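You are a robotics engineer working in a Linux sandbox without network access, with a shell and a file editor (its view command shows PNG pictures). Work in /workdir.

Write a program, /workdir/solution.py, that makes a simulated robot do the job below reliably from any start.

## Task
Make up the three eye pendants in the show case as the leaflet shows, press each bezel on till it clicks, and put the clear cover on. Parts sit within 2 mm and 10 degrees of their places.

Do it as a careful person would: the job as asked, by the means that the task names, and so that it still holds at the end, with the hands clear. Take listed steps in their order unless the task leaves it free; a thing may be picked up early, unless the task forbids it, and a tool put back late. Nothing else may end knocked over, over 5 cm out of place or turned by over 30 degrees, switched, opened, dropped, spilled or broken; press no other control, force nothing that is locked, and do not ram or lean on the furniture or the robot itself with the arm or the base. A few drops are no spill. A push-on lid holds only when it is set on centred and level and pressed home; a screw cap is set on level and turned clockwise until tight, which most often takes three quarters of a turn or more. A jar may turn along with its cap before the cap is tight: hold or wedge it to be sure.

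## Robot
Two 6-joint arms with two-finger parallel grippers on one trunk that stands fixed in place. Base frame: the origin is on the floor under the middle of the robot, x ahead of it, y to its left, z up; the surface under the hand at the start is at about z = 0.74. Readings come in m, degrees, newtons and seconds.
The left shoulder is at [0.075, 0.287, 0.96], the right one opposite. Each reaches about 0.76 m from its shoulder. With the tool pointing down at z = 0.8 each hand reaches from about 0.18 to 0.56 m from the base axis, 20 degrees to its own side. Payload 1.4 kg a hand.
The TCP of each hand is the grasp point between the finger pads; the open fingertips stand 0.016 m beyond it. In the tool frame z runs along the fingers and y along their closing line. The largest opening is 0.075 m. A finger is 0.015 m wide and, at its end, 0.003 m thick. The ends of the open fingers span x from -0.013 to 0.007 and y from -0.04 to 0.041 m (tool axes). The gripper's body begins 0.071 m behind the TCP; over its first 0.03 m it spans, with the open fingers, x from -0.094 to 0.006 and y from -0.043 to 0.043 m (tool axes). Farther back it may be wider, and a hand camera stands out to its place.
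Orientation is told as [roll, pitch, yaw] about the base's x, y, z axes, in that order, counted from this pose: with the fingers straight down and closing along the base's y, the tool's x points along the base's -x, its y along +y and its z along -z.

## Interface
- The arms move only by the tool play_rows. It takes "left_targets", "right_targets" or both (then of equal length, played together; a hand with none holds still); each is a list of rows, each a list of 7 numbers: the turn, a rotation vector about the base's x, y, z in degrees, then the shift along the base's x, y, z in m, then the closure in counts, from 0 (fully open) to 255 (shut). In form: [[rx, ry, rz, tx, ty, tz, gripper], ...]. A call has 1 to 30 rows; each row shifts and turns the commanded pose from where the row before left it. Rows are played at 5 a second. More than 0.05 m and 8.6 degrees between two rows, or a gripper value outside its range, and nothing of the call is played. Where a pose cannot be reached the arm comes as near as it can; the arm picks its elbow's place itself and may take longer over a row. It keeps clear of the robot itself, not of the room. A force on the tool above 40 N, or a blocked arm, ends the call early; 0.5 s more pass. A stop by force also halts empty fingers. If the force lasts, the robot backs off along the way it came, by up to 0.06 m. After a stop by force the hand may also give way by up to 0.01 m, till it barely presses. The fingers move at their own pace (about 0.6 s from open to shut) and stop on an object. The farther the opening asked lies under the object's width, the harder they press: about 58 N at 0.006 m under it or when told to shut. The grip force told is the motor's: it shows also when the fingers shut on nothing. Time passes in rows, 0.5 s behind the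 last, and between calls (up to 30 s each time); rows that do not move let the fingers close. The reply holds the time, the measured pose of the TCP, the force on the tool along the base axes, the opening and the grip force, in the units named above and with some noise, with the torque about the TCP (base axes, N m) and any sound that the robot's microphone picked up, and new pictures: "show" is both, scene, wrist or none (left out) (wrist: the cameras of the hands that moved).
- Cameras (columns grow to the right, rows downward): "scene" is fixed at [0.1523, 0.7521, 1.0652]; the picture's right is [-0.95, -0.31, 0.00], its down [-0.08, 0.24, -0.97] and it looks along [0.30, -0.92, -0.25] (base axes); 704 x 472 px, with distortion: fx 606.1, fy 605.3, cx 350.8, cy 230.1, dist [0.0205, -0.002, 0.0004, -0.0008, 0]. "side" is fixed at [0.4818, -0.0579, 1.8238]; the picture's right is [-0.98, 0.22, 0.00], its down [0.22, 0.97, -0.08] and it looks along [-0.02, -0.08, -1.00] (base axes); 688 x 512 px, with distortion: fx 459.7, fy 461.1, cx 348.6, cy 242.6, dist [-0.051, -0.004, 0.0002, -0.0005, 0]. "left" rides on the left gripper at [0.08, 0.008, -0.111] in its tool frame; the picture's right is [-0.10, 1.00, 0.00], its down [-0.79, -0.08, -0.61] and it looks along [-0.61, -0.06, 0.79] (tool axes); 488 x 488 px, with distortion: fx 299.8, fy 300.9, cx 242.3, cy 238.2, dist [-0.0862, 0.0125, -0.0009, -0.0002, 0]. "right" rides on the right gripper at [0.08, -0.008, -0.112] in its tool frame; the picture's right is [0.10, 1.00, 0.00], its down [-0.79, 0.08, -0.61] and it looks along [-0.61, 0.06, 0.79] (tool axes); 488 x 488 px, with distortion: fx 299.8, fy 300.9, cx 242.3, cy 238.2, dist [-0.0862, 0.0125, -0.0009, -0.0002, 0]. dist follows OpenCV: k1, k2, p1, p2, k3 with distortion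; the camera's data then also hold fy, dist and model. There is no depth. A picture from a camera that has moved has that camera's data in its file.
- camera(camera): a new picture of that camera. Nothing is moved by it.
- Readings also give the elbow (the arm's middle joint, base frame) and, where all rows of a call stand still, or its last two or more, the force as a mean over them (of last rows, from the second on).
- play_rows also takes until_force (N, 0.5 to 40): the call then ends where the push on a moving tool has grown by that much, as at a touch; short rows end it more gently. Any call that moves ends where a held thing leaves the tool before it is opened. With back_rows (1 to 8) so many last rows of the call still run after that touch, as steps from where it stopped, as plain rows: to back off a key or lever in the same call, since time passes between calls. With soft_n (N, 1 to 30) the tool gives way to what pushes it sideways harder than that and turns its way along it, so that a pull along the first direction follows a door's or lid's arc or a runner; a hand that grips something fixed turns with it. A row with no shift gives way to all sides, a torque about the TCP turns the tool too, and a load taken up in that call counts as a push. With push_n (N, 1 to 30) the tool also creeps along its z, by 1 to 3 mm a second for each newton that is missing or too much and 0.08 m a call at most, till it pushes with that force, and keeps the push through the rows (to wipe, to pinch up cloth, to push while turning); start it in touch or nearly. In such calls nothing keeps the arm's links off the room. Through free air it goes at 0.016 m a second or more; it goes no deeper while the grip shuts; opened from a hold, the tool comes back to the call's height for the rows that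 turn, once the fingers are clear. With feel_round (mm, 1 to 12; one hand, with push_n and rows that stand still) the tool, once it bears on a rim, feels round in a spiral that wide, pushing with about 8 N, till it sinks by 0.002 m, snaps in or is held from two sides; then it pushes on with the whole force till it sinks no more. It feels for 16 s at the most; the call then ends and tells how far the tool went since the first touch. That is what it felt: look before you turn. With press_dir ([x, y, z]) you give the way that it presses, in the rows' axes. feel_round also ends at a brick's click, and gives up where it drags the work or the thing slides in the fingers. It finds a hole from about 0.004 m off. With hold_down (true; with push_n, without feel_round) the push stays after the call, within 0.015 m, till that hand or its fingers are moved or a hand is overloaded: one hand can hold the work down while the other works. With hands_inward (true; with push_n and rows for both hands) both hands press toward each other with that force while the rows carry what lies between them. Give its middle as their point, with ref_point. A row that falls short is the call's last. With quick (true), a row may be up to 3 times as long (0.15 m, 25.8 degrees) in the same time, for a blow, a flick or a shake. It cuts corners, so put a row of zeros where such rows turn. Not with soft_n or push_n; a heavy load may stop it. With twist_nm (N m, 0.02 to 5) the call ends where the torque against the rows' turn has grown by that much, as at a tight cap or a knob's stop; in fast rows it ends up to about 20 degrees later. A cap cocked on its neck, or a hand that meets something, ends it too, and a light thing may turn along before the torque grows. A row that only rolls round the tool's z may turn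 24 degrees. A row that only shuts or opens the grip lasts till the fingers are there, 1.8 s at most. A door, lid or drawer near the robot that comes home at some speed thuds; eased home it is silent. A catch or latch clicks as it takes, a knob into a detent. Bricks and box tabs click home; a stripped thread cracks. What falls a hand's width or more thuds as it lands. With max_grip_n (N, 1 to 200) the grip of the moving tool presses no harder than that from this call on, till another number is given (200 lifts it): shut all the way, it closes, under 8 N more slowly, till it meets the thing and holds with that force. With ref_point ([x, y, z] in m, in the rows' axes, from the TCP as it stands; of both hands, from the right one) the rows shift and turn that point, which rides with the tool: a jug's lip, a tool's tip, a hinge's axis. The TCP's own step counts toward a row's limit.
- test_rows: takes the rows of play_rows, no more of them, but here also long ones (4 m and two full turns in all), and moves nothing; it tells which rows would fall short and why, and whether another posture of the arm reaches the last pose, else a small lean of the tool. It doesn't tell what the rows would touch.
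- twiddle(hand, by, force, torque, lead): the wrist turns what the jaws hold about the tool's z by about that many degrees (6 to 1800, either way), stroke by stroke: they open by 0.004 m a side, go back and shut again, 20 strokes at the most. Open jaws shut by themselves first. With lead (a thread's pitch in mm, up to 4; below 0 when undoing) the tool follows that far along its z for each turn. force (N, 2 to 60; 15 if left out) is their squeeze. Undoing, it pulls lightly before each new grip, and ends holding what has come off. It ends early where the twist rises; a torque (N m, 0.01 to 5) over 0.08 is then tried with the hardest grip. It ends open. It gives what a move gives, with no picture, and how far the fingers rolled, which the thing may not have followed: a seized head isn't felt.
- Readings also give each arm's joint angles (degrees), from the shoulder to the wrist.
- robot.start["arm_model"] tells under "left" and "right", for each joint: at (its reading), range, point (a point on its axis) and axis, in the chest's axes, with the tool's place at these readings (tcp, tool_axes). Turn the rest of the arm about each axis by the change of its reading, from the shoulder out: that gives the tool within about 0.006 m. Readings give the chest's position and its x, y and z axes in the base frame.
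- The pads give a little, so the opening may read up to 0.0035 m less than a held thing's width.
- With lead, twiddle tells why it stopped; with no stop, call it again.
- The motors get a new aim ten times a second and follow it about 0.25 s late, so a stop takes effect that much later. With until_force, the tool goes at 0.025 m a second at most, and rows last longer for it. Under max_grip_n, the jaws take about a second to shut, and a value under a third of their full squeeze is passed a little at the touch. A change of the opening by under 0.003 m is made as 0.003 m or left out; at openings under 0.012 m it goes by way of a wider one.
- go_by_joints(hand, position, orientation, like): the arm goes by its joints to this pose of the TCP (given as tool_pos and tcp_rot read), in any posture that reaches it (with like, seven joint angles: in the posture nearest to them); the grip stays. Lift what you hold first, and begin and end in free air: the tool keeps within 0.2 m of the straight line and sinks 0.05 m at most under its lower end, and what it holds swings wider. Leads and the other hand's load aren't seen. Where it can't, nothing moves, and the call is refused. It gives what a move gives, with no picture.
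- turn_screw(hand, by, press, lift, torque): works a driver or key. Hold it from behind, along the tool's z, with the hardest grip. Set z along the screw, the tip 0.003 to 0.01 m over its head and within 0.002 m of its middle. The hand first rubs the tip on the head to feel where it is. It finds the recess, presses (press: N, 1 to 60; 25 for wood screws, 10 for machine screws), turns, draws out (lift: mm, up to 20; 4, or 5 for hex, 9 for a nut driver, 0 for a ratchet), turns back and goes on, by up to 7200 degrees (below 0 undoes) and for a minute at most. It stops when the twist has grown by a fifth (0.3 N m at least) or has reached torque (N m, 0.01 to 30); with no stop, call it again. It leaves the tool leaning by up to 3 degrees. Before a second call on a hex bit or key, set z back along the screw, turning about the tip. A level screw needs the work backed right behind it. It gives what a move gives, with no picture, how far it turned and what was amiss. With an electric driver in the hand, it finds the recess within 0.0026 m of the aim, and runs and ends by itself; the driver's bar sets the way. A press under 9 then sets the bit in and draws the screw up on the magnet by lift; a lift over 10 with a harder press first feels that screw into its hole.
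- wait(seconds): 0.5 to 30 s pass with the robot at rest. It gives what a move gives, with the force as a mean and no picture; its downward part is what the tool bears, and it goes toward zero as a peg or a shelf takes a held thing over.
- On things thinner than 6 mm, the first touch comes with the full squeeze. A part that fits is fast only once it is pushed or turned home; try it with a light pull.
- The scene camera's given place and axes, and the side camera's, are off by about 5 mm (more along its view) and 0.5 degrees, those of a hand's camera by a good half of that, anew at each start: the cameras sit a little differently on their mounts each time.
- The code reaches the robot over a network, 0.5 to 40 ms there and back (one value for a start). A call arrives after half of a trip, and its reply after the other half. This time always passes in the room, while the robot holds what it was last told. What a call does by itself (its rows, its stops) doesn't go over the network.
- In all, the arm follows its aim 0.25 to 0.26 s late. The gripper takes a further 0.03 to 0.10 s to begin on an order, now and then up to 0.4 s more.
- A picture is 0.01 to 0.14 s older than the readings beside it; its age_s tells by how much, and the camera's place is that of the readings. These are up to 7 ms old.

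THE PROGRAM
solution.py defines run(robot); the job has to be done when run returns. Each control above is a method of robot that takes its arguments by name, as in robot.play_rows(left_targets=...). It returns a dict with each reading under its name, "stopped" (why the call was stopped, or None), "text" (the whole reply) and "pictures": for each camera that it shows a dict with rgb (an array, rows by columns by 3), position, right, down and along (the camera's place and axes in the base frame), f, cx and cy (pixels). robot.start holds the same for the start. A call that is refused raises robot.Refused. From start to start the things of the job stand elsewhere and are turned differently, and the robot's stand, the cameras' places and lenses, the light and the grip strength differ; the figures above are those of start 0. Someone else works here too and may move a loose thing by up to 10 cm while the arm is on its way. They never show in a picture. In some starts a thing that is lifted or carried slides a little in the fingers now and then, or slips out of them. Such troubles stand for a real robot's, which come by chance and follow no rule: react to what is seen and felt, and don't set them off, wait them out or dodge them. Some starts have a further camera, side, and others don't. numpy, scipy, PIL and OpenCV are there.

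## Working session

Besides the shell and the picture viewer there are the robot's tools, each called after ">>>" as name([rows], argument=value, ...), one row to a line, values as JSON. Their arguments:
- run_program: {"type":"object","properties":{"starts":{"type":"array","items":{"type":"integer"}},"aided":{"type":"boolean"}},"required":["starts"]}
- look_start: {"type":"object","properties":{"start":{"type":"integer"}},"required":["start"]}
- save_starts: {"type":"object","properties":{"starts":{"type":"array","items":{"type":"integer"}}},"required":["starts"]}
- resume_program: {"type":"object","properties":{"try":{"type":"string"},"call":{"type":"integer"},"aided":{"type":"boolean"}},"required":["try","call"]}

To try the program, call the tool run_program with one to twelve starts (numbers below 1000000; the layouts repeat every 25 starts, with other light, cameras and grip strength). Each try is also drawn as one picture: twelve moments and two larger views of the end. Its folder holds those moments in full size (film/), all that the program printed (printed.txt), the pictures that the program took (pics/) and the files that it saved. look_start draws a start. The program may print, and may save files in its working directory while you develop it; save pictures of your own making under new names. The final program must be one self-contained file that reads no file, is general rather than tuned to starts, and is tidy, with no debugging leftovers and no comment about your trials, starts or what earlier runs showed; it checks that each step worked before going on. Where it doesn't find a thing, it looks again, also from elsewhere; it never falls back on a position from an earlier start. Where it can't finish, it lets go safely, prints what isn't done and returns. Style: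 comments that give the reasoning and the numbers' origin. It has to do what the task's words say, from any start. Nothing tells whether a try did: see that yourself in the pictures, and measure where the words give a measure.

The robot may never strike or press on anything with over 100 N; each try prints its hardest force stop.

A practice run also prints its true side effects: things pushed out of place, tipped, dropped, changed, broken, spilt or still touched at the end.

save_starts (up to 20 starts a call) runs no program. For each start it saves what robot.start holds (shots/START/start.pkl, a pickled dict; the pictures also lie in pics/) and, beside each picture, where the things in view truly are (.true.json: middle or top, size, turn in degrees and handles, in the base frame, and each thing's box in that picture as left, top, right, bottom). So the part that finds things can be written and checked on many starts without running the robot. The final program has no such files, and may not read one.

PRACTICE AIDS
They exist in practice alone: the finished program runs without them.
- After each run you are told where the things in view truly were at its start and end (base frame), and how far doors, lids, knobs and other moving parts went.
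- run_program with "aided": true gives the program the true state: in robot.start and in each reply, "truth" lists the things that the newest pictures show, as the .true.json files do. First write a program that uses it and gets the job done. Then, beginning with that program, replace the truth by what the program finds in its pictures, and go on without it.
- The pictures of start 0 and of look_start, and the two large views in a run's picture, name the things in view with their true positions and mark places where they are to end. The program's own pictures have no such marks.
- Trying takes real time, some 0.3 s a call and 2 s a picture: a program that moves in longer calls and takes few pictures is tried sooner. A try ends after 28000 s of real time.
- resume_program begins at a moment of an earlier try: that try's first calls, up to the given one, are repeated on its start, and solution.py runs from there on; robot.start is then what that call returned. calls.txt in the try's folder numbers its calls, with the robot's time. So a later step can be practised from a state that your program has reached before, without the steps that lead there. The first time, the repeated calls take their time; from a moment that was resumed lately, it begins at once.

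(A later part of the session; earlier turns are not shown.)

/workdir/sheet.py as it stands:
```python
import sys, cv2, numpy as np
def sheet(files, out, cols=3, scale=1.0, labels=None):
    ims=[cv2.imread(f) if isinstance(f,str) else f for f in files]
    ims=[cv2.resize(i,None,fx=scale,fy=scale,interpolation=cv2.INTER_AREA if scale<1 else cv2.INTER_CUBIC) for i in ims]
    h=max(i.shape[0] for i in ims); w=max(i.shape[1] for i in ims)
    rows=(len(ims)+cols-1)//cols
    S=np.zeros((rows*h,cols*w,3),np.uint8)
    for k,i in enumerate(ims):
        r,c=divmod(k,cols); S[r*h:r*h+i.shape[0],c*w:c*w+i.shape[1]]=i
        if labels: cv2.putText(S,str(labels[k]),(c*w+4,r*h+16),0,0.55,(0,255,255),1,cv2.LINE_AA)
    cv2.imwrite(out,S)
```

```bash
cd /workdir && cat src/a_base.py src/b_arm.py
```

```text
"""Make up three eye pendants in the show case and put its cover on."""
import cv2
import numpy as np
from scipy.spatial.transform import Rotation

MM, DEG = 0.001, np.pi / 180
TABLE = 0.74
X, Y, Z = np.eye(3)


class Trouble(Exception):
    """A step did not come off; the message says what was seen or felt."""


# ---------------------------------------------------------------- geometry

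def turn(axis, angle):
    """Rotation matrix about a unit axis; a stack of them for an array of angles."""
    cross = np.cross(np.eye(3), axis)
    angle = np.asarray(angle, float)[..., None, None]
    return np.eye(3) + np.sin(angle) * cross + (1 - np.cos(angle)) * (cross @ cross)


def frame(axes=np.eye(3), origin=(0, 0, 0)):
    """A 4 x 4 pose, or a stack of poses."""
    axes, origin = np.asarray(axes), np.asarray(origin)
    pose = np.zeros(np.broadcast_shapes(axes.shape[:-2], origin.shape[:-1]) + (4, 4))
    pose[..., :3, :3], pose[..., :3, 3], pose[..., 3, 3] = axes, origin, 1
    return pose


def small(twist):
    """The pose that turns by twist[:3] and shifts by twist[3:]."""
    return frame(cv2.Rodrigues(np.array(twist[:3], float))[0], twist[3:])


def twist_of(pose):
    return np.r_[Rotation.from_matrix(pose[:3, :3]).as_rotvec(), pose[:3, 3]]


def carry(pose, points):
    return np.asarray(points) @ pose[:3, :3].T + pose[:3, 3]


def wrap(angle, period=2 * np.pi):
    return (angle + period / 2) % period - period / 2


def heading(vector):
    return np.arctan2(vector[..., 1], vector[..., 0])


def level(angle):
    """The level unit vector with this heading."""
    return np.stack([np.cos(angle), np.sin(angle), np.zeros_like(angle)], -1)


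def hand_axes(yaw, lean):
    """Tool axes with a level closing line and the fingers leaning out along the heading yaw."""
    return turn(Z, yaw) @ turn(Y, np.pi - np.asarray(lean))


inv, norm = np.linalg.inv, np.linalg.norm

# ---------------------------------------------------------------- the arm's links

# Link lengths and ranges are those of robot.start["arm_model"].
SHOULDER = np.array([0.06, 0.3, 0.9598])
JOINT_AXES = [Z, Y, Y, Y, X, Z]
LINKS = np.array([[0.02, 0, 0], [0, 0, 0.264], [-0.0602, 0, 0.245], [0, 0, 0.074],
                  [0, 0, 0], [0.044, 0, 0.1662]])
# The ranges are cut short by the few degrees that friction and a press add to a motor's aim.
LOWEST = np.array([-100, -30, 27, -78, -75, -110]) * DEG
HIGHEST = np.array([100, 110, 165, 82, 75, 110]) * DEG


def link_frames(side, q):
    """The frame behind each of the six joints, and the tool's."""
    axes, origin, frames = np.eye(3), SHOULDER * [1, side, 1], []
    for axis, angle, link in zip(JOINT_AXES, q, LINKS):
        axes = axes @ turn(axis, angle)
        frames.append(frame(axes, origin))
        origin = origin + axes @ link
    return frames + [frame(axes, origin)]


def tool_pose(side, q):
    return link_frames(side, q)[-1]


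def jacobian(side, q, point=(0, 0, 0)):
    """Turn and shift of a point of the tool for a unit turn of each joint (base axes)."""
    *frames, tool = link_frames(side, q)
    axes = np.array([f[:3, :3] @ axis for f, axis in zip(frames, JOINT_AXES)])
    levers = carry(tool, point) - np.array([f[:3, 3] for f in frames])
    return np.vstack([axes.T, np.cross(axes, levers).T])


def solve_joints(side, pose):
    """Joint angles for a tool pose or a stack of them.

    A pose too far away gives the nearest one, with the elbow just outside its range.
    """
    axes = pose[..., :3, :3]
    wrist = pose[..., :3, 3] - axes @ LINKS[5] - SHOULDER * [1, side, 1]
    swing = heading(wrist)
    axes = turn(Z, -swing) @ axes
    tilt = -np.arcsin(np.clip(axes[..., 1, 2], -1, 1))
    pitch = np.arctan2(axes[..., 0, 2], axes[..., 2, 2]) % (2 * np.pi)
    roll = heading((turn(X, -tilt) @ turn(Y, -pitch) @ axes)[..., 0])
    out = norm(wrist[..., :2], axis=-1) - LINKS[0, 0] - LINKS[3, 2] * np.sin(pitch)
    up = wrist[..., 2] - LINKS[3, 2] * np.cos(pitch)
    upper, fore = LINKS[1, 2], norm(LINKS[2])
    cosine = (out**2 + up**2 - upper**2 - fore**2) / (2 * upper * fore)
    bend = np.arccos(np.clip(cosine, -1, np.cos(13 * DEG)))
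    lift = np.arctan2(out, up) - np.arctan2(fore * np.sin(bend), upper + fore * np.cos(bend))
    elbow = bend + np.arctan2(-LINKS[2, 0], LINKS[2, 2])
    return np.stack([swing, lift, elbow, pitch - lift - elbow, tilt, roll], -1)


def in_range(q):
    return ((q >= LOWEST) & (q <= HIGHEST)).all(-1)


# ---------------------------------------------------------------- moving an arm

# A joint comes to rest short of its aim by about this much, whichever way it went.
FRICTION = np.array([0.35, 0.9, 0.45, 0.4, 0.42, 0.45]) * DEG
# Torque for a radian between aim and joint, from pressing the fingertips on the table.
STIFFNESS = np.array([80, 76, 80, 19, 15, 12.])
WIDEST = 0.075
# The fingertips' corner on the camera's side (tool frame): their lowest point when they lean out.
TIP = np.array([0.006, 0, 0.016])


def hand_outline(opening):
    """Points on the outside of the fingers, the gripper's body and the camera (tool frame)."""
    points = []
    for up in np.array([0, 4, 9, 16, 25, 36, 50, 67]) * MM:
        # A finger is a wedge: 10 mm by 3 mm at its end, and wider on the side away from the camera.
        for x in np.linspace(TIP[0], -0.004 - 0.95 * up - 6 * up**2, 3 + int(up / 0.012)):
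            for y in (opening / 2, opening / 2 + 0.003 + 0.3 * up):
                points += [(x, y, TIP[2] - up), (x, -y, TIP[2] - up)]
    for x, z in ((0.097, -0.098), (0.111, -0.116), (0.063, -0.124)):
        points += [(x, y, z) for y in (-0.03, -0.01, 0.01, 0.03)]
    return np.array(points)


class Arm:
    """One arm, steered joint by joint.

    Friction holds each joint anywhere within a band round its aim. So the aims are kept as joint
    angles, each is set beyond its goal by the friction, and the rows are worked out from them.
    """

    def __init__(self, robot, name):
        self.robot, self.name = robot, name
        self.side = 1 if name == "left" else -1
        self.closure = 0
        self.read(robot.start)
        self.aim = self.q.copy()
        self.sag = np.zeros(6)      # middle of the friction band, learnt from each move's end
        self.heard = ""

    def read(self, reply):
        """Take in a reply. Joint angles and tool pose are both rounded; together they are finer."""
        def told(what):
            return np.array(reply[f"{self.name}_{what}"], float)

        mirror = np.where([1, 0, 0, 0, 1, 1], -self.side, 1)
        q = (np.delete(told("joint angles"), 2) - [0, 0, 0, 0, 90, 0]) * DEG * mirror
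        axes = Rotation.from_euler("xyz", told("tcp_rot"), degrees=True).as_matrix() @ turn(Y, np.pi)
        own = tool_pose(self.side, q)
        miss = np.r_[twist_of(frame(axes) @ inv(own))[:3], told("tool_pos") - own[:3, 3]]
        weight = 1 / np.repeat([0.06 * DEG, 0.1 * MM, 0.035 * DEG], [3, 3, 6])
        system = np.vstack([jacobian(self.side, q), np.eye(6)]) * weight[:, None]
        self.q = q + np.linalg.lstsq(system, np.r_[miss, np.zeros(6)] * weight, rcond=None)[0]
        self.force, self.moment = told("wrist_force"), told("moment")
        self.opening, self.squeeze = float(told("gripper_width")), float(told("grasp_force"))

    def rows_to(self, aim):
        """Rows that take the aim there on a straight line in joint space, within a row's limits."""
        for count in range(1, 200):
            poses = [tool_pose(self.side, q) for q in np.linspace(self.aim, aim, count + 1)]
            rows = np.array([[*twist_of(b @ inv(a))[:3] / DEG, *(b - a)[:3, 3], self.closure]
                             for a, b in zip(poses, poses[1:])])
            if norm(rows[:, :3], axis=1).max() < 8 and norm(rows[:, 3:6], axis=1).max() < 0.04:
                break
        self.aim = np.array(aim)
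        return rows.tolist()

    def play(self, aims, **options):
        rows = [row for aim in aims for row in self.rows_to(aim)]
        self.heard = ""
        for first in range(0, len(rows), 30):
            reply = self.robot.play_rows(**{f"{self.name}_targets": rows[first:first + 30]}, **options)
            self.read(reply)
            self.heard += reply["text"]
            if reply["stopped"] or "out of reach" in reply["text"]:
                # The rest of the rows is lost, so the aim is taken from what the motors bear.
                load = jacobian(self.side, self.q).T @ np.r_[self.moment, self.force]
                self.aim, self.sag = self.q - load / STIFFNESS, np.zeros(6)
                raise Trouble(f"the {self.name} arm was stopped: {reply['stopped'] or 'out of reach'}")

    def follow(self, path):
        """Go through these joint angles in free air, and rest in the middle of the friction band."""
        path = np.array([self.q, *path])
        way = np.clip(np.diff(path, axis=0) / (0.3 * DEG), -1, 1)
        aims = path[1:] + self.sag + way * FRICTION
        self.play([*aims, aims[-1], path[-1] + self.sag])
        self.sag += 0.6 * np.clip(path[-1] - self.q, -DEG, DEG) * np.abs(way[-1])

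    def raised(self, q, height):
        """The posture with the tool this much higher, or the nearest that the joints allow."""
        pose = frame(origin=height * Z) @ tool_pose(self.side, q)
        return np.clip(solve_joints(self.side, pose), LOWEST, HIGHEST)

    def lowest(self, q):
        return carry(tool_pose(self.side, q), hand_outline(self.opening))[:, 2].min()

    def upward(self, q, floor):
        """A path straight up from a posture till all of the hand is above the floor."""
        short = floor - self.lowest(q)
        steps = int(np.ceil(short / 0.02))
        return [self.raised(q, short * (k + 1) / steps) for k in range(steps)]

    def travel(self, goal, floor=TABLE + 0.085):
        """Up, across and down to a posture. The default floor clears the cover's knob by 3 cm."""
        up, down = self.upward(self.q, floor), self.upward(goal, floor)
        start, end = (up or [self.q])[-1], (down or [goal])[-1]
        across = np.linspace(start, end, int(np.abs(end - start).max() / (6 * DEG)) + 2)[1:]
        for q in across[:-1]:
            while self.lowest(q) < floor - 0.01:
                q[1] -= 0.5 * DEG
        self.follow([*up, *across, *down[-2::-1], *([goal] if down else [])])

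    def posture(self, bearing, reach, height, lean):
        """Joint angles with the tool this far out; a positive bearing is toward the other arm."""
        yaw = -self.side * bearing
        origin = SHOULDER * [1, self.side, 0] + reach * level(yaw) + height * Z
        return np.clip(solve_joints(self.side, frame(hand_axes(yaw, lean), origin)), LOWEST, HIGHEST)

    def park(self):
        """Out of the other arm's way."""
        self.travel(self.posture(-12 * DEG, 0.26, 0.97, 0))

    def lever(self, q):
        """How far the fingertips sink for a radian of the shoulder joint."""
        return -jacobian(self.side, q, TIP)[5, 1]

    def sink(self, depth):
        """Lower the hand by the shoulder joint alone: the others stick, and so add no scatter."""
        aim = self.aim.copy()
        aim[1] = self.q[1] + self.sag[1] + FRICTION[1] + depth / self.lever(self.q)
        self.play([*np.linspace(self.aim, aim, 4)[1:], aim])

    def push(self, force, point=TIP, rows=3):
        """Bear on something with this force at this point of the tool; no force relaxes the arm."""
        wind = jacobian(self.side, self.q, point)[3:].T @ force / STIFFNESS
        aim = self.q + self.sag + wind + np.clip(wind, -FRICTION, FRICTION)
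        self.play([*np.linspace(self.aim, aim, rows + 1)[1:], aim])

    def grip(self, opening, force=None):
        self.closure = int(round(np.clip(255 * (1 - opening / WIDEST), 0, 255)))
        self.play([self.aim], **({"max_grip_n": force} if force else {}))
```

```bash
cd /workdir && cat src/c_view.py src/d_case.py src/e_parts.py
```

```text
# ---------------------------------------------------------------- where the hands truly are

class Rig:
    """Kalman filter for what the readings do not show, and for the place of the case.

    For each arm it holds the joints' zero errors, their give under the arm's own weight and the
    camera's shift on its mount. Pictures of the case and of the fingertips correct them.
    """
    ZERO, GIVE, MOUNT = slice(0, 6), slice(6, 12), slice(12, 18)
    # Sizes of these errors, from fitting them to some hundred pictures of the case.
    USUAL_GIVE = np.array([0, 0.07, 0, 0.55, 1.2, 0]) * DEG
    SPREAD = np.r_[np.array([0.8, 1.5, 1.4, 1.4, 1.9, 2.7, 0, 0.05, 0.1, 0.2, 0.9, 0]) * DEG,
                   [0.3 * DEG] * 3, [4 * MM] * 3]
    PLAY = 0.14 * DEG
    # Rough masses of the links behind joints 2 to 6, and their middles in the links' frames.
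    MASSES = [(1.3, (0, 0, 0.13)), (1.0, (-0.03, 0, 0.12)), (0.45, (0, 0, 0.05)),
              (0.4, (0, 0, 0)), (0.7, (0.004, 0, 0.066))]

    def __init__(self, robot, arms):
        self.state = np.r_[np.tile(np.r_[np.zeros(6), self.USUAL_GIVE, np.zeros(6)], 2), np.zeros(3)]
        self.doubt = np.diag(np.r_[self.SPREAD, self.SPREAD, np.zeros(3)] ** 2)
        self.mounts = {}
        for arm in arms:
            picture = robot.start["pictures"][arm.name]
            axes = Rotation.from_matrix(np.array([picture[k] for k in ("right", "down", "along")]).T)
            self.mounts[arm] = inv(tool_pose(arm.side, arm.q)) @ frame(axes.as_matrix(), picture["position"])

    def own(self, arm):
        return self.state[:18] if arm.side > 0 else self.state[18:36]

    def error(self, arm, q):
        """How far each joint truly is from its reading."""
        frames = link_frames(arm.side, q)[:6]
        middles = np.array([carry(f, middle) for f, (_, middle) in zip(frames[1:], self.MASSES)])
        weights = np.outer([mass for mass, _ in self.MASSES], -9.81 * Z)
        moments = np.cumsum(np.cross(middles, weights)[::-1], 0)[::-1]
        moments -= np.cross([f[:3, 3] for f in frames[1:]], np.cumsum(weights[::-1], 0)[::-1])
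        torque = np.r_[0, [m @ f[:3, :3] @ axis for m, f, axis in zip(moments, frames[1:], JOINT_AXES[1:])]]
        return self.own(arm)[self.ZERO] + self.own(arm)[self.GIVE] * torque

    def tool(self, arm, q=None):
        q = arm.q if q is None else q
        return tool_pose(arm.side, q + self.error(arm, q))

    def joints(self, arm, pose):
        """The readings at which the tool truly has this pose."""
        q = solve_joints(arm.side, pose)
        return q - self.error(arm, q - self.error(arm, q))

    def mount(self, arm):
        return self.mounts[arm] @ small(self.own(arm)[self.MOUNT])

    def camera(self, arm, q):
        return self.tool(arm, q) @ self.mount(arm)

    @property
    def case(self):
        """The case's frame: on the table under its middle, x along it, the rings' gaps toward +y."""
        x, y, yaw = self.state[36:]
        return frame(turn(Z, yaw), (x, y, TABLE))

    def put_case(self, pose):
        """Start afresh on the case, at about this pose."""
        self.state[36:] = *pose[:2, 3], heading(pose[:3, 0])
        self.doubt[36:], self.doubt[:, 36:] = 0, 0
        self.loosen_case(0.03, 10 * DEG)

    def loosen_case(self, shift, twist):
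        self.doubt[36:, 36:] += np.diag(np.square([shift, shift, twist]))

    def slope(self, miss):
        """Derivative of miss() by the state."""
        base, columns = miss(), []
        for k in range(len(self.state)):
            self.state[k] += 1e-6
            columns.append((miss() - base) / 1e-6)
            self.state[k] -= 1e-6
        return np.array(columns).T

    def learn(self, miss, noise):
        """Take in a measurement: miss() is zero but for noise of this covariance."""
        before = self.state.copy()
        for _ in range(2):
            slope = self.slope(miss)
            gain = self.doubt @ slope.T @ inv(slope @ self.doubt @ slope.T + noise)
            self.state = before - gain @ (miss() + slope @ (before - self.state))
        self.doubt -= gain @ slope @ self.doubt

    def play(self, arm, q, pose):
        """Covariance that the joints' play gives to a pose seen from the hand, in that pose's axes."""
        effect = np.kron(np.eye(2), pose[:3, :3].T) @ jacobian(
            arm.side, q, (inv(self.tool(arm, q)) @ pose)[:3, 3])
        return effect @ effect.T * self.PLAY**2


# ---------------------------------------------------------------- pictures

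TABLE_COLOUR = np.array([0.8, 0.9, 1.0], np.float32)


class View:
    """A picture of a hand's camera, scaled so that the blue-grey table has TABLE_COLOUR."""

    def __init__(self, rig, arm, picture):
        self.rig, self.arm, self.q, self.opening = rig, arm, arm.q.copy(), arm.opening
        self.focal = np.array([picture["f"], picture.get("fy", picture["f"])])
        self.centre = np.array([picture["cx"], picture["cy"]])
        self.dist = np.array(picture.get("dist", np.zeros(5)), float)
        rgb = picture["rgb"].astype(np.float32)
        self.size = np.array(rgb.shape[1::-1])
        self.hand = self.hand_mask()
        # The table is the bluest large thing in sight.
        colours = cv2.blur(rgb, (5, 5))[~self.hand][::7]
        colours = colours[colours[:, 2] > 0.5 * np.percentile(colours[:, 2], 90)]
        blueness = np.log((colours[:, 2] + 1) / (colours[:, 0] + 1))
        table = np.median(colours[blueness > np.percentile(blueness, 93) - 0.15], 0)
        self.image = rgb * (TABLE_COLOUR / np.maximum(table, 1))

    @property
    def pose(self):
        return self.rig.camera(self.arm, self.q)

    def pixels(self, points):
        """Pixels of points in the camera's frame."""
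        flat = np.clip(points[..., :2] / np.maximum(points[..., 2:], 1e-3), -1.4, 1.4)
        x, y, r2 = flat[..., 0], flat[..., 1], (flat**2).sum(-1)
        k1, k2, p1, p2, k3 = self.dist
        bulge = 1 + r2 * (k1 + r2 * (k2 + r2 * k3))
        return np.stack([x * bulge + 2 * p1 * x * y + p2 * (r2 + 2 * x * x),
                         y * bulge + p1 * (r2 + 2 * y * y) + 2 * p2 * x * y], -1) * self.focal + self.centre

    def sample(self, pixels, image=None):
        return cv2.remap(self.image if image is None else image, np.float32(pixels), None,
                         cv2.INTER_CUBIC, borderMode=cv2.BORDER_REPLICATE)

    def shows(self, pixels, hidden=None):
        """Whether these pixels are in the picture and not hidden (by the hand, if no mask is given)."""
        at = np.clip(np.round(pixels).astype(int), 0, self.size - 1)
        hidden = self.hand if hidden is None else hidden
        return ((pixels > 2) & (pixels < self.size - 3)).all(-1) & ~hidden[at[..., 1], at[..., 0]]

    def covered(self, shapes, margin):
        """Mask of these convex shapes (each a set of points in the camera's frame), widened by pixels."""
        mask = np.zeros(self.size[::-1], np.uint8)
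        for points in shapes:
            cv2.fillConvexPoly(mask, cv2.convexHull(np.round(self.pixels(points)).astype(np.int32)), 1)
        return cv2.dilate(mask, np.ones((2 * margin + 1,) * 2)) > 0

    def hand_mask(self):
        fingers = hand_outline(self.opening + 1e-4)
        fingers = fingers[fingers[:, 0] < 0.01]
        body = [(x, y, z) for x in (-0.094, 0.008) for y in (-0.075, 0.075) for z in (-0.052, -0.11)]
        shapes = (fingers[fingers[:, 1] < 0], fingers[fingers[:, 1] > 0], body)
        return self.covered([carry(inv(self.rig.mount(self.arm)), shape) for shape in shapes], 2)

    def from_above(self, corner, shape, step, height):
        """The level plane at this height as a map (rows along x), and where on it the picture shows."""
        grid = np.stack([*np.indices(shape) * step + np.reshape(corner, (2, 1, 1)),
                         np.full(shape, height)], -1)
        pixels = self.pixels(carry(inv(self.pose), grid))
        return self.sample(pixels), self.shows(pixels)

    def find_edges(self, pixels, normals, colours, reach):
        """The strongest edge within reach pixels of each point, across its line, and its strength.

        A row of colours weighs red, green and blue to something that rises along the normal;
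        a row of zeros stands for any change.
        """
        steps = np.arange(-reach - 1.5, reach + 1.6, 0.5)
        line = pixels[:, None] + steps[:, None] * normals[:, None]
        beside = normals[:, None, ::-1] * [1, -1]
        profile = (self.sample(line - beside) + self.sample(line) + self.sample(line + beside)) / 3
        change, steps = profile[:, 4:] - profile[:, :-4], steps[2:-2]
        rise = np.where(colours.any(1)[:, None], (change * colours[:, None]).sum(-1), norm(change, axis=-1))
        peaks = (rise[:, 1:-1] >= rise[:, :-2]) & (rise[:, 1:-1] >= rise[:, 2:])
        best = np.argmax(peaks * rise[:, 1:-1] * np.exp(-0.7 * (steps[1:-1] / reach) ** 2), 1)
        each = np.arange(len(best))
        before, top, after = (rise[each, best + k] for k in range(3))
        finer = np.clip((before - after) / np.minimum(2 * (before - 2 * top + after), -1e-6), -1, 1)
        return pixels + (steps[best + 1] + 0.5 * finer)[:, None] * normals, top * peaks[each, best]


class Fit:
    """A model's edges fitted to a view, starting from a pose (base frame) with this covariance.

    edges(eye) gives points, their lines' directions and colour weights in the model's frame, as seen
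    from eye. The search narrows through reaches (pixels). Results: pose, info (inverse covariance
    from the picture alone), count of points in sight, and share of those that lie on an edge.
    """
    # Neighbouring points err alike, so each counts as less sure than its 0.25 pixel of scatter.
    NOISE = 1.0

    def __init__(self, view, edges, pose, doubt, reaches, hidden=None, faint=0.035):
        camera = view.pose
        start = seen = inv(camera) @ pose
        prior = inv(doubt + 1e-12 * np.eye(6))
        for reach in reaches:
            points, lines, colours = edges(inv(seen)[:3, 3])
            pixels = view.pixels(carry(seen, points))
            motion = (view.pixels(carry(seen, points + 1e-5 * np.eye(3)[:, None])) - pixels) / 1e-5
            along = np.einsum("kni,nk->ni", motion, lines)
            normals = along[:, ::-1] * [-1, 1] / (norm(along, axis=1)[:, None] + 1e-12)
            hits, strength = view.find_edges(pixels, normals, colours, reach)
            sight = view.shows(pixels, hidden)
            used = sight & view.shows(hits, hidden) & (strength > faint)
            across = np.einsum("kni,ni->nk", motion, normals)
            slope = np.hstack([np.cross(points, across), across])
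            miss = offset = ((hits - pixels) * normals).sum(1)
            strayed = prior @ twist_of(inv(start) @ seen)
            for _ in range(5):
                weight = used / (1 + (miss / (0.25 * reach)) ** 2) / self.NOISE**2
                self.info = slope.T @ (slope * weight[:, None])
                step = np.linalg.solve(self.info + prior, slope.T @ (weight * offset) - strayed)
                miss = offset - slope @ step
            seen = seen @ small(step)
        self.pose, self.seen = camera @ seen, seen
        self.count = sight.sum()
        self.share = (used & (np.abs(miss) < 0.8)).sum() / max(self.count, 1)
        self.trace = pixels, used, miss, sight  #DBG


def spread(tilt, twist, across, up):
    """Covariance of a pose whose z stands upright."""
    return np.diag(np.square([tilt, tilt, twist, across, across, up]))


def outline(circles, angles, eye, side):
    """Points and directions of the outline that circles (radius, height) round z have from eye.

    side is 1 for the outline of a body and -1 for that of a hole through it.
    """
    circles, out = np.asarray(circles), level(angles)
    points = out[:, None] * circles[:, :1] + Z * circles[:, 1:]
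    rays = points - eye
    best = np.argmax(side * np.arctan2((rays * out[:, None]).sum(-1), -rays[..., 2]), 1)
    return points[np.arange(len(angles)), best], level(angles + np.pi / 2)


def box_sides(half, counts):
    """Points along a level rectangle, their lines' directions and the outward normals."""
    parts = []
    for k, out in enumerate(level(np.arange(4) * np.pi / 2)):
        line = np.cross(Z, out)
        offsets = np.linspace(-1, 1, counts[1 - k % 2]) * (half[1 - k % 2] - 0.004)
        points = out * half[k % 2] + np.outer(offsets, line)
        parts.append(np.stack(np.broadcast_arrays(points, line, out)))
    return np.concatenate(parts, 1)


def box_corners(half, low, high):
    return np.array([(x * half[0], y * half[1], z) for x in (-1, 1) for y in (-1, 1) for z in (low, high)])


def find_fingertips(rig, arm, views):
    """Correct the camera's mount by the open fingertips, which are dark in every view."""
    brightest = np.percentile([view.image.mean(2) for view in views], 70, axis=0).astype(np.float32)
    # The corner that shows stands 2.4 mm short of where the finger touches.
    tips = TIP - 2.4 * MM * Z + np.outer([-1, 1], Y) * (views[0].opening / 2 + 1.5 * MM)

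    def expected():
        return views[0].pixels(carry(inv(rig.mount(arm)), tips))

    found = []
    for corner in expected() - 35:
        grid = np.stack(np.meshgrid(*np.arange(280)[None] / 4 + corner[:, None]), -1)
        patch = views[0].sample(grid, brightest)
        dark = patch < (np.percentile(patch, 2) + np.median(patch[:40])) / 2
        _, labels = cv2.connectedComponents(dark.astype(np.uint8))
        if not dark[-1].any():
            raise Trouble(f"the {arm.name} camera does not show the fingertips")
        rows, columns = np.nonzero(labels == np.argmax(np.bincount(labels[-1][dark[-1]])))
        found.append(corner + np.array([columns[rows < rows.min() + 10].mean(), rows.min()]) / 4)
    rig.learn(lambda: (expected() - found).ravel(), np.eye(4) * 0.3**2)
    for view in views:
        view.hand = view.hand_mask()


# ---------------------------------------------------------------- the case

# Measured in pictures: a wooden base, a red pad on it, and on that three brass rings with a gap.
BASE_HALF, BASE_TOP = np.array([96, 43]) * MM, 17.3 * MM
PAD_HALF, PAD_TOP = np.array([87, 32.8]) * MM, 26 * MM
RING_TOP = 30 * MM
RING = np.array([(24.6, 26), (24.6, 30), (20.7, 30), (20, 29.2), (20, 26)]) * MM
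SEATS = np.array([(x, -3, 26) for x in (-56.5, 0, 56.5)]) * MM


def case_edges(view, pose):
    """The case's edges for Fit, with colour weights suited to this picture."""
    # Red less a multiple of green is high on the pad and low on brass, whether lit or shaded.
    spokes = SEATS[:, None, None] + 4 * MM * Z + (level(np.linspace(120, 420, 30) * DEG)[:, None]
                                                   * np.linspace(16, 29, 14)[:, None] * MM)
    pixels = view.pixels(carry(inv(view.pose) @ pose, spokes.reshape(90, 14, 3)))
    colours = view.sample(pixels)
    green = colours[..., 1] * (view.shows(pixels) & (colours[..., 0] > 1.2 * colours[..., 2]))
    brass = colours[np.arange(90), green.argmax(1)][green.max(1) >= np.percentile(green.max(1), 60)]
    ratio = np.clip(np.median(brass[:, 0] / (brass[:, 1] + 0.01)), 0.9, 1.6)
    into_pad, out_of_pad, onto_table = np.array([(0.6, -ratio, 0), (-0.45, ratio, 0), (0, 0, 0.5)])

    def edges(eye):
        parts = []
        for seat in SEATS * [1, 1, 0]:
            for side in (1, -1):
                points, lines = outline(RING, np.linspace(118, 422, 40) * DEG, eye - seat, side)
                parts.append((points + seat, lines, np.tile(side * into_pad, (len(points), 1))))
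        for half, low, high, colour in ((PAD_HALF, BASE_TOP, PAD_TOP, out_of_pad),
                                        (BASE_HALF, 0, BASE_TOP, onto_table)):
            points, lines, out = box_sides(half, (24, 10))
            facing = ((eye - points) * out).sum(1) > 0
            points = points + np.outer(np.where(facing, low, high), Z)
            # The pad hides the base's far edges from a low eye; the base's foot is lost in its shadow.
            sight = points + (eye - points) * (PAD_TOP - BASE_TOP) / (eye[2] - BASE_TOP)
            keep = (half is PAD_HALF) | ~facing & (np.abs(sight[:, :2]) > PAD_HALF + 2 * MM).any(1)
            parts.append((points[keep], lines[keep], np.tile(colour, (keep.sum(), 1))))
        return [np.vstack(column) for column in zip(*parts)]

    return edges


def red_patches(view):
    """Pose and area of each large red patch, taken to lie at the height of the pad."""
    step, corner = 2 * MM, view.pose[:2, 3] - 0.45
    top, shown = view.from_above(corner, (450, 450), step, TABLE + PAD_TOP)
    red = shown & (top[..., 0] > 2.4 * top[..., 1] + 0.02) & (top[..., 0] > 1.8 * top[..., 2])
    red = cv2.morphologyEx(red.astype(np.uint8), cv2.MORPH_CLOSE, np.ones((7, 7)))
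    for contour in cv2.findContours(red, cv2.RETR_EXTERNAL, cv2.CHAIN_APPROX_NONE)[0]:
        if cv2.contourArea(contour) * step**2 > PAD_HALF.prod():
            (column, row), (wide, high), angle = cv2.minAreaRect(contour)
            yaw = (90 if wide > high else 0) * DEG - angle * DEG
            yield frame(turn(Z, yaw), (*corner + np.array([row, column]) * step, TABLE))


def fit_case(view, pose, doubt, wide, hidden=None):
    if wide:
        pose = Fit(view, case_edges(view, pose), pose, doubt, (16, 12, 9, 7, 5), hidden).pose
    return Fit(view, case_edges(view, pose), pose, doubt, (5, 4, 3, 2, 2), hidden)


def spot_case(views):
    """The best fit of the case in these views, with no idea of where it is: (view, fit) or None."""
    best, most = None, 0
    for view in views:
        for patch in red_patches(view):
            for fit in (fit_case(view, patch @ frame(turn(Z, flip)), spread(4 * DEG, 8 * DEG, 0.015, 0.01), True)
                        for flip in (0, np.pi)):
                if fit.share > 0.72 and fit.count > 150 and fit.share**3 * fit.count > most:
                    best, most = (view, fit), fit.share**3 * fit.count
    return best


def learn_case(view, fit):
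    rig = view.rig
    noise = (inv(fit.info + 1e-6 * np.eye(6)) + spread(0.25 * DEG, 0.1 * DEG, 0.3 * MM, 0.3 * MM)
             + rig.play(view.arm, view.q, fit.pose))
    rig.learn(lambda: twist_of(inv(view.pose @ fit.seen) @ rig.case), noise)


def follow_case(view, hidden=None):
    """Fit the case where it is thought to be, and learn from that. None if it is not there."""
    rig, expected = view.rig, inv(view.pose) @ view.rig.case
    slope = rig.slope(lambda: twist_of(inv(view.pose @ expected) @ rig.case))
    doubt = slope @ rig.doubt @ slope.T + rig.play(view.arm, view.q, rig.case) + spread(0.2 * DEG, 0.2 * DEG, MM, 0.5 * MM)
    for wide in (False, True):
        fit = fit_case(view, rig.case, doubt * (9 if wide else 1), wide, hidden)
        if fit.share > 0.72 and fit.count > 50:
            learn_case(view, fit)
            return fit
    return None


# ---------------------------------------------------------------- the parts

# Profiles as circles (radius, height), measured in close pictures.
DOME = [(17.5 * np.sin(a), 17.5 * np.cos(a) - 5.5) for a in np.linspace(59, 0, 10) * DEG]
BODY = {"back": np.array([(19.5, 0), (19.5, 4.7), (17.5, 7.3), (16.5, 8.5)]) * MM,
        "eye": np.array([(15, 0), *DOME]) * MM,
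        "bezel": np.array([(20.5, 0), (20.5, 7.9), (19.5, 9.4)]) * MM}
PUPIL = np.array([(5.5, 11.2)]) * MM
HOLE = np.array([(14.1, 9.2), (18.6, 0)]) * MM
LUG, LUG_RADIUS = np.array([0, 24, 2.5]) * MM, 4.4 * MM
# Weights of red, green and blue for something that rises from a dark, gold or silver part to the table.
OFF_DARK, OFF_GOLD, OFF_SILVER = np.array([(0.33, 0.33, 0.33), (-0.4, 0, 0.5), (-1.6, 0, 1.1)])


class Part:
    """A back, an eye or a bezel. Its frame is in the middle of its underside; a back's lug is at +y."""

    def __init__(self, kind, colour, seat):
        self.kind, self.colour, self.seat = kind, colour, seat
        self.name = f"{colour} {kind}"
        self.radius, self.height = BODY[kind].max(0)
        self.off = {"gold": OFF_GOLD, "silver": OFF_SILVER}.get(colour, OFF_DARK)
        self.pose = None

    def edges(self, eye):
        """Edges for Fit. A silver wall mirrors the table, so there only the top's outline counts."""
        angles = np.linspace(0, 2 * np.pi, 48, endpoint=False)
        silver = self.colour == "silver"
        lines = [(BODY[self.kind][int(silver):], angles, 1, self.off)]
        if self.kind == "bezel":
            lines.append((HOLE[:1] if silver else HOLE, angles[::2], -1, -self.off))
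        if self.kind == "eye":
            lines.append((PUPIL, angles[::2], 1, OFF_DARK))
        parts = [(*outline(circles, at, eye, side), np.tile(colour, (len(at), 1)))
                 for circles, at, side, colour in lines]
        return [np.vstack(column) for column in zip(*parts)]


def evidence(view, seen, points, lines, colours, hidden=None):
    """From -1 to 1: how clearly each row of points lies on edges. seen is the model's pose in the camera."""
    pixels = view.pixels(carry(seen, points))
    along = view.pixels(carry(seen, points + 1e-4 * lines)) - pixels
    normals = along[..., ::-1] * [-1, 1] / (norm(along, axis=-1)[..., None] + 1e-12)
    rise = ((view.sample(pixels + 1.2 * normals) - view.sample(pixels - 1.2 * normals)) * colours).sum(-1)
    return (np.tanh(rise / 0.15) * view.shows(pixels, hidden)).mean(1)


def slide(view, edges, pose, shifts, hidden=None):
    """The pose, out of these shifts of it (its own axes), at which most of the edges show."""
    seen = inv(view.pose) @ pose
    points, lines, colours = edges(inv(seen)[:3, 3])
    score = evidence(view, seen, points + shifts[:, None], lines, colours, hidden)
    return pose @ frame(origin=shifts[score.argmax()]), score.max()


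def turn_to_lug(view, part, pose):
    """The back's pose turned so that its lug is at +y, and how clearly the lug shows."""
    turns = turn(Z, np.arange(0, 360, 1.5) * DEG)
    angles = np.linspace(-15, 195, 16) * DEG
    points, lines = LUG + LUG_RADIUS * level(angles), level(angles + np.pi / 2)
    score = evidence(view, inv(view.pose) @ pose, points @ turns.mT, lines @ turns.mT, part.off)
    score = sum(np.roll(score, k) for k in range(-2, 3)) / 5
    return pose @ frame(turns[score.argmax()]), score.max()


def square(half, step):
    steps = np.arange(-round(half / step), round(half / step) + 1) * step
    return np.array([(x, y, 0) for x in steps for y in steps])
```

```bash
cd /workdir && cat e10.py && cat dev.py data.py pv.py why.py
```

```text
YAWS,LEANS=np.arange(0,360,5)*DEG,np.arange(5,46,5)*DEG
def grip_pose(yaw,lean,point):
    "tool pose that holds a level part whose underside's middle is at point"
    A=hand_axes(yaw,lean); ahead=(4*MM*np.cos(lean*1.2)**2)[...,None]*level(yaw)
    return frame(A,point-ahead-A@TIP)
def costs(rig,arm,point,dl=0):
    yaw,lean=np.meshgrid(YAWS,LEANS+dl,indexing='ij'); q=solve_joints(arm.side,grip_pose(yaw,lean,point))
    q=q-rig.error(arm,q.reshape(-1,6)[np.argmax(in_range(q))])
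    c=(np.maximum(0,65*DEG-q[...,2])/(20*DEG))**2+(lean/(30*DEG))**2+50*(carry(frame(),grip_pose(yaw,lean,point)[...,:3,:3]@[.08,0,-.111]+point)[...,0]<.2)+(q[...,5]/(80*DEG))**2+(q[...,4]/(30*DEG))**2
    return np.where(in_range(q)&(np.abs(q[...,5])<100*DEG)&(q[...,3]<75*DEG)&(lean<46*DEG),c,np.inf)
def run(robot):
    rng=np.random.default_rng(int(robot.start['left_tool_pos'][0]*1e4))
    arms=[Arm(robot,n) for n in('left','right')]; rig=Rig(robot,arms)
    def look(a):
        r=robot.camera(camera=a.name); v=View(rig,a,r['pictures'][a.name]); v.truth=r['truth']; dbg(rig=rig.state.copy()); return v
    for a in arms: a.park()
    T0=robot.start['truth']; case=[t for t in T0 if t['name']=='show case'][0]; P=np.array(case['centre'])+[0,0,.01]
    def view_pose(a,P,wp,wl,dists=(.2,.24,.28)):
        az=heading(P-SHOULDER*[1,a.side,1])
        psi,lean,dist=[g.ravel() for g in np.meshgrid(np.arange(-60,61,10)*DEG,np.arange(-10,46,5)*DEG,dists)]
        A=hand_axes(az+psi,lean); d=np.array([-np.sin(16*DEG),0,np.cos(16*DEG)])
        O=P-np.einsum('nij,nj->ni',A,dist[:,None]*d+[.08,0,-.111]); Q=solve_joints(a.side,frame(A,O)); ok=in_range(Q)&(O[:,2]>.835)
        return Q[np.argmin(((psi/DEG-wp)/2)**2+(lean/DEG-wl)**2+(dist-.2)*2000+1e6*~ok)]
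    a=arms[1]; V=[]
    for b,r,z,l in((-12,.30,.97,0),(-12,.46,.96,12),(28,.46,.96,12)):
        a.travel(a.posture(b*DEG,r,z,l*DEG)); V.append(look(a))
    for wp,wl in((0,0),(-50,20),(50,20)):
        a.travel(view_pose(a,P,wp,wl)); V.append(look(a))
    find_fingertips(rig,a,V); b=spot_case(V[3:]); rig.put_case(b[1].pose); learn_case(*b)
    for v in V:
        if v is not b[0]: follow_case(v)
    def truth(name,k):
        seen={}
        for t in T0+[t for v in V for t in v.truth]:
            if t['name']==name: seen.setdefault(tuple(np.round(t['centre'],2)),t)
        return [t for t in T0 if t['name']==name][k]
    fix=rig.case@inv(frame(turn(Z,case['yaw']*DEG),(*case['centre'][:2],TABLE)))
    def report(v,tag):
        c=[t for t in v.truth if t['name']=='show case']
        if c:
            v.C=c[0]
            C=inv(frame(turn(Z,c[0]['yaw']*DEG),(*c[0]['centre'][:2],TABLE)))
            dbg(tag,'case',c[0]['centre'],c[0]['yaw'],[(t['name'][-4:],(carry(C,t['centre'])*1e3).round().astype(int).tolist(),t['tilt'],round(wrap(t['yaw']-c[0]['yaw'],360))) for t in v.truth if t['name'][:4] in('lock','snap') and abs(carry(C,t['centre'])[1])<.04 and abs(carry(C,t['centre'])[0])<.1])
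    def aim_at(goal,tol=1.2*MM,gap=9*MM):
        q=rig.joints(a,goal); q[1]-=gap/a.lever(q)
        for k in range(5):
            if k==0: a.follow(np.linspace(a.q,q,5)[1:])
            else: a.follow([a.raised(q,.012),a.raised(q,.006),q])
            z=a.q.copy(); z[1]+=(carry(rig.tool(a),TIP)-carry(goal,TIP))[2]/a.lever(z)
            e=carry(rig.tool(a,z),TIP)-carry(goal,TIP); dbg('  aim',k,e*1e3)
            if norm(e[:2])<tol: break
        return (carry(rig.tool(a),TIP)-carry(goal,TIP))[2]
    def press(F,point):
        try: a.push(F*(.25*level(a.q[0])-Z),point,2)
        except Trouble as t: dbg('STOP',str(t)[-120:])
        dbg('     wind',norm((tool_pose(a.side,a.aim)-tool_pose(a.side,a.q))[:3,3])*1e3)
    up=lambda h:frame(origin=h*Z)
    for kind,name,colours in(('back','locket back',('gold','silver','black')),('eye','locket eye',('green','blue','orange')),('bezel','snap bezel',('gold','silver','black'))):
      for k in range(3):
        part=Part(kind,colours[k],k); t=truth(name,k); p=carry(fix,t['centre']); p[2]=TABLE
        if kind!='back' and k not in done: continue
        if kind=='back' and k==0: done=set()
        done.discard(k)
        if t['tilt']>3 or any(0<norm(np.subtract(t['centre'],o['centre']))<.04 for o in T0) or norm((p-SHOULDER*[1,-1,1])[:2])>.63: dbg('skip',part.name); continue
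        a.travel(view_pose(a,p,0,0,(.17,.2,.24))); v=look(a)
        pose,s=slide(v,part.edges,frame(origin=p),square(.02,1.5*MM)); f=Fit(v,part.edges,pose,spread(1*DEG,1e-3,3*MM,2*MM),(2,1.5,1.5)); pose=f.pose
        dyaw=[0]; dbg(part=part.name,pose=pose,stage='look')
        if kind=='back':
            pose,ls=turn_to_lug(v,part,pose); dbg('lug',ls,heading(pose[:3,0])/DEG,t['yaw'])
        dbg(part.name,s,f.share,(pose[:3,3]-p)*1e3)
        alpha=0; top={'back':30,'eye':34.5,'bezel':31}[kind]*MM
        seat=carry(rig.case,[*SEATS[k,:2],top]); c1=costs(rig,a,pose[:3,3]); c2=costs(rig,a,seat,alpha)
        if kind=='back':
            d=round((heading(rig.case[:3,0])-heading(pose[:3,0]))/(5*DEG)); c=c1+np.roll(c2,-d,0)
            c[np.abs(np.sin(YAWS-heading(pose[:3,0])))<np.sin(40*DEG)]=np.inf
            i,j=np.unravel_index(c.argmin(),c.shape); best=c.min()
        else:
            c=c1.min(0)+c2.min(0); j=c.argmin(); i=c1[:,j].argmin(); yaw2=YAWS[c2[:,j].argmin()]; best=c.min()
        if best>20: dbg('no way'); continue
        yaw,lean=YAWS[i],LEANS[j]; dbg(' plan',yaw/DEG,lean/DEG,best)
        a.grip(2*part.radius+14*MM)
        a.travel(rig.joints(a,up(.045)@grip_pose(yaw,lean,pose[:3,3]))); v=look(a)
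        pose,s=slide(v,part.edges,pose,square(.008,MM)); f=Fit(v,part.edges,pose,spread(1*DEG,1e-3,3*MM,2*MM),(2,1.5,1.5)); pose=f.pose; dbg(' hover',s,f.share,(pose[:3,3]-p)*1e3,part=part.name,pose=pose,stage='hover')
        goal=grip_pose(yaw,lean,pose[:3,3]); gap=aim_at(goal,2*MM); a.sink(gap+4*MM); tip=lambda:(carry(rig.tool(a),TIP)-carry(goal,TIP))*1e3
        dbg(' sunk',tip(),a.force); pass
        a.grip(0,25); dbg(' gripped',tip(),a.opening*1e3,a.squeeze)
        tool=rig.tool(a); pose=pose.copy(); pose[2,3]=carry(tool,TIP)[2]; held=inv(tool)@pose; held[1,3]=0
        a.follow([a.raised(a.q,h) for h in(.01,.025,.05)]); v=look(a); tool=rig.tool(a)
        fwd=(tool@held)[:3,:3].T@level(yaw); pose,s=slide(v,part.edges,tool@held,np.outer(np.arange(-8,8.1,.5)*MM,fwd))
        f=Fit(v,part.edges,pose,spread(1*DEG,1e-3,2*MM,.15*MM),(2,1.5,1.5)); pose=f.pose
        if kind=='back': pose,ls=turn_to_lug(v,part,pose); dbg(' lug',ls,heading((inv(tool@held)@pose)[:3,0])/DEG)
        dbg(' in hand',s,f.share,held[:3,3]*1e3,(inv(tool)@pose)[:3,3]*1e3,a.opening*1e3,part=part.name,pose=pose,stage='held'); held=inv(tool)@pose
        def place_pose(case,offset):
            if kind=='back': y2=yaw+heading(case[:3,0])-heading(pose[:3,0])
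            else: y2=yaw2
            A=hand_axes(y2,lean+alpha); return frame(A,carry(case,[*SEATS[k,:2],top])+offset-A@held[:3,3]),y2
        off=rng.choice([0,0,1.5])*MM*level(rng.uniform(0,6.28)); dbg(' offset',off*1e3)
        a.travel(rig.joints(a,up(.035)@place_pose(rig.case,off)[0]),TABLE+.07); v=look(a)
        hid=v.hand|v.covered([carry(inv(rig.mount(a))@held,np.vstack([level(np.linspace(0,6.3,20))*(part.radius+(.009 if kind=='back' else 0))+z*Z for z in(0,.012)]))],2)
        rig.loosen_case(MM,.3*DEG); f=follow_case(v,hid); C=v.pose@f.seen if f else rig.case; dbg(' case',f and f.share,f and f.count,twist_of(inv(rig.case)@C)*np.repeat([1/DEG,1e3],3))
        goal,y2=place_pose(C,off); G=inv(frame(turn(Z,y2),carry(C,[*SEATS[k,:2],top]))); at=lambda:carry(G@rig.tool(a),held[:3,3])*1e3
        dbg(' psi',wrap(y2-a.q[0])/DEG,a.q/DEG)
        gap=aim_at(goal,.9*MM,{'bezel':15}.get(kind,7)*MM); a.sink(gap+2*MM); dbg(' landed',at(),a.force); look(a); dbg(stage='landed',part=part.name,held=held)
        if kind=='bezel' and rng.random()<.4:
            for F in(3,8,12,16,20,24,28,32):
                press(F,held[:3,3]); dbg(' pressed',F,at(),a.force,'click' in a.heard)
                if 'click' in a.heard: dbg(a.heard[a.heard.index('click')-80:][:160]); break
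            look(a); a.push(-.5*Z); dbg(' relaxed',at(),a.force)
        a.grip(2*part.radius+6*MM); dbg(' opened',at(),a.opening*1e3)
        def check(tag):
            a.follow([a.raised(a.q,h) for h in(.01,.025,.05)]); v=look(a); dbg(stage='check',part=part.name)
            a.travel(view_pose(a,seat,0,0,(.15,.18,.2,.24))); v=look(a); dbg(stage='steep',part=part.name); report(v,tag+' '+part.name)
            c=[t for t in v.truth if t['name']=='show case'][0]; Ci=inv(frame(turn(Z,c['yaw']*DEG),(*c['centre'][:2],TABLE)))
            t=min((t for t in v.truth if t['name']==name),key=lambda t:norm(carry(Ci,t['centre'])-SEATS[k]))
            e=carry(Ci,np.array(t['centre'])-(4.5*MM*level(t['yaw']*DEG+np.pi/2) if kind=='back' else 0))-SEATS[k]
            return e,t['tilt']
        e,tilt=check('DROP')
        for n in range(3):
            if kind=='bezel' or (tilt<2 and e[2]<{'back':5.5,'eye':13}[kind]*MM): break
            a.grip(0); ztop=SEATS[k,2]+e[2]+{'back':1.5,'eye':6}[kind]*MM; u=rig.case[:3,:3]@(-e*[1,1,0]); d=norm(u); u/=d
            P=carry(rig.case,[*(SEATS[k]+e)[:2],ztop]); c2=costs(rig,a,P); i,j=np.unravel_index(c2.argmin(),c2.shape); goal=grip_pose(YAWS[i],LEANS[j],P)
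            a.travel(rig.joints(a,up(.03)@goal),TABLE+.07); gap=aim_at(goal,1.5*MM); a.sink(gap+4*MM); G=inv(frame(turn(Z,heading(u)),carry(goal,TIP))); at=lambda:carry(G@rig.tool(a),TIP)*1e3
            dbg('  on top',at(),a.force,'d',d*1e3,'dir',wrap(heading(u)-YAWS[i])/DEG,'lean',LEANS[j]/DEG); x0=at()
            for F in(1,2,3,4):
                a.push(F*u-3*Z,rows=2); dbg('  drag',F,at()-x0,a.force)
                if (at()-x0)[0]>d*1e3+3: break
            look(a); a.push(0*Z); a.follow([a.raised(a.q,.01)]); a.grip(.05); e,tilt=check('NUDGE')
        if kind=='bezel':
            a.grip(.031); P=carry(rig.case,[*SEATS[k,:2],.041]); c2=costs(rig,a,P); i,j=np.unravel_index(c2.argmin(),c2.shape); goal=grip_pose(YAWS[i],LEANS[j],P)
            a.travel(rig.joints(a,up(.03)@goal),TABLE+.07); gap=aim_at(goal,1.5*MM); a.sink(gap+4*MM); G=inv(frame(turn(Z,YAWS[i]),carry(goal,TIP))); at=lambda:carry(G@rig.tool(a),TIP)*1e3
            dbg('  on top',at(),a.force,LEANS[j]/DEG)
            for F in(3,8,12,16,20,24,28,32):
                press(F,TIP); dbg('  press',F,at(),a.force,'click' in a.heard)
                if 'click' in a.heard: break
            look(a); a.push(0*Z); a.follow([a.raised(a.q,.01)]); a.grip(.05); e,tilt=check('PRESS')
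        if tilt<2: done.add(k)
    a.park()
"""offline helpers: program namespace + rebuilding rig/views from logs"""
import glob,sys,os,pickle,cv2,numpy as np
from data import *
from sheet import sheet
np.set_printoptions(precision=2,suppress=True,linewidth=190)
def dbg(*a,**k): pass
for f in sorted(glob.glob('/workdir/src/[a-z]_*.py')): exec(compile(open(f).read(),f,'exec'))
class Stub:
    def __init__(s,L): s.start=L['start']
def rebuild(L):
    robot=Stub(L); arms={n:Arm(robot,n) for n in('left','right')}; rig=Rig(robot,arms.values()); views=[]
    for n,(name,kw,r) in enumerate(L['calls'],1):
        if 'time' in r:
            for a in arms.values(): a.read(r)
        for c in r.get('pictures',{}):
            if c in arms: v=View(rig,arms[c],pic(L,n,c)); v.n=n; v.truth=r.get('truth',[]); views.append(v)
    return rig,arms,views
def show(v,fits=(),sc=2,mask=None,crop=None,gain=150):
    im=np.clip(255*np.clip(v.image[...,::-1]*gain/255,0,1)**.8,0,255).astype(np.uint8); im=cv2.resize(im,None,fx=sc,fy=sc,interpolation=cv2.INTER_CUBIC)
    if mask is not None: cv2.drawContours(im,cv2.findContours(cv2.resize(mask.astype(np.uint8),None,fx=sc,fy=sc,interpolation=0),1,1)[0],-1,(255,255,0))
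    for f in fits:
        for p,u,m,s in zip(*f.trace):
            if s: cv2.circle(im,tuple(np.round(((p+.5)*sc-.5)*8).astype(int)),8,(0,255,0) if u and abs(m)<.8 else (255,0,255),-1,cv2.LINE_AA,3)
    if crop is not None: im=cv2.getRectSubPix(im,(int(crop[2]*sc),int(crop[3]*sc)),(float(crop[0]*sc),float(crop[1]*sc)))
    return im
def truths(L):
    "all truth entries seen, by name"
    out={}
    for r in [L['start']]+[c[2] for c in L['calls']]:
        for t in r.get('truth',[]): out.setdefault((t['name'],tuple(np.round(t['centre'],2))),t)
    return list(out.values())
def calibrated(d):
    L=load(d); rig,arms,views=rebuild(L); rig.state,rig.doubt=[x.copy() for x in pickle.load(open('/workdir/tmp/rigs.pkl','rb'))[d]]
    for v in views: v.hand=v.hand_mask()
    return L,rig,arms,views
KEYS=['back gold','eye green','back silver','eye blue','back black','eye orange','cover','bezel gold','bezel silver','bezel black']
def true_parts(L):
    "key -> truth; order of the truth lists gives the colour (needs all in view somewhere)"
    lists=[r['truth'] for r in [L['start']]+[c[2] for c in L['calls']] if r.get('truth')]
    key=lambda t:(t['name'],tuple(np.round(t['centre'],2)))
    out={}
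    for name,keys in(('locket back',KEYS[0:6:2]),('locket eye',KEYS[1:6:2]),('snap bezel',KEYS[7:]),('case cover',['cover']),('show case',['case'])):
        items={key(t):t for l in lists for t in l if t['name']==name}
        before={k:set() for k in items}
        for l in lists:
            ks=[key(t) for t in l if t['name']==name]
            for i,k in enumerate(ks): before[k]|=set(ks[:i])
        for _ in range(3):
            for k in before: before[k]|=set().union(*[before[j] for j in before[k]])
        for kk,k in zip(keys,sorted(items,key=lambda k:len(before[k]))): out[kk]=items[k]
    return out
def replay(d):
    "views with the rig state that the run had then"
    L=load(d); rig,arms,views=rebuild(L); S={n:k['rig'] for n,a,k in L['notes'] if 'rig' in k}
    def each():
        for v in views:
            if v.n in S: rig.state=S[v.n].copy()
            v.hand=v.hand_mask(); yield v
    return L,rig,each()
"""load logged runs"""
import pickle,cv2,numpy as np,glob,os
def load(d):
    L=pickle.load(open(d+'/log.pkl','rb')); L['dir']=d
    files=sorted(f for f in glob.glob(d+'/pics/*.png') if not os.path.basename(f).startswith('000')); L['files']={}
    groups={}
    for f in files: groups.setdefault(int(os.path.basename(f).split('_')[0]),[]).append(f)
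    nums=sorted(groups); idx=[i+1 for i,c in enumerate(L['calls']) if c[2].get('pictures')]
    L['num']={0:0,**dict(zip(idx,nums[-len(idx):] if idx else []))}
    return L
def pic(L,n,cam=None):
    "picture dict of call n (1-based; 0 = start)"
    P=(L['calls'][n-1][2] if n else L['start'])['pictures']; cam=cam or list(P)[0]
    return {**P[cam],'rgb':cv2.imread('%s/pics/%03d_%s.png'%(L['dir'],L['num'][n],cam))[...,::-1].copy()}
"python pv.py dir n1 n2 ... [-c cx,cy,w,h] [-s scale] [-k cols]: montage of a run's pictures"
import sys,glob,cv2,numpy as np
from sheet import sheet
from data import *
a=sys.argv[1:]; o={'-c':'244,170,300,300','-s':'1.3','-k':'4'}
for k in o:
    if k in a: i=a.index(k); o[k]=a[i+1]; del a[i:i+2]
cx,cy,w,h=map(int,o['-c'].split(',')); ims=[]; L=load(a[0])
for n in a[1:]:
    im=cv2.getRectSubPix(pic(L,int(n))['rgb'][...,::-1].copy(),(w,h),(cx,cy)).astype(float)
    ims.append(np.clip(255*(im/np.percentile(im,99.5))**.75,0,255).astype(np.uint8))
sheet(ims,'tmp/s.png',int(o['-k']),float(o['-s']),a[1:])
import sys
from data import *
for d in sys.argv[1:]:
    L=load(d)
    for n,(name,k,r) in enumerate(L['calls'],1):
        t=[l for l in r['text'].split('\n') if not l.startswith(('time','left_','right_','chest','right joints','stops so far','left joints','picture','The right','The left')) and l.strip()]
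        if t and name!='camera': h='left' if 'left_targets' in k else 'right'; print(d[-7:],n,' | '.join(t)[:330],r.get(h+'_joint angles'),r.get(h+'_tool_pos'),r.get(h+'_wrist_force'))
```

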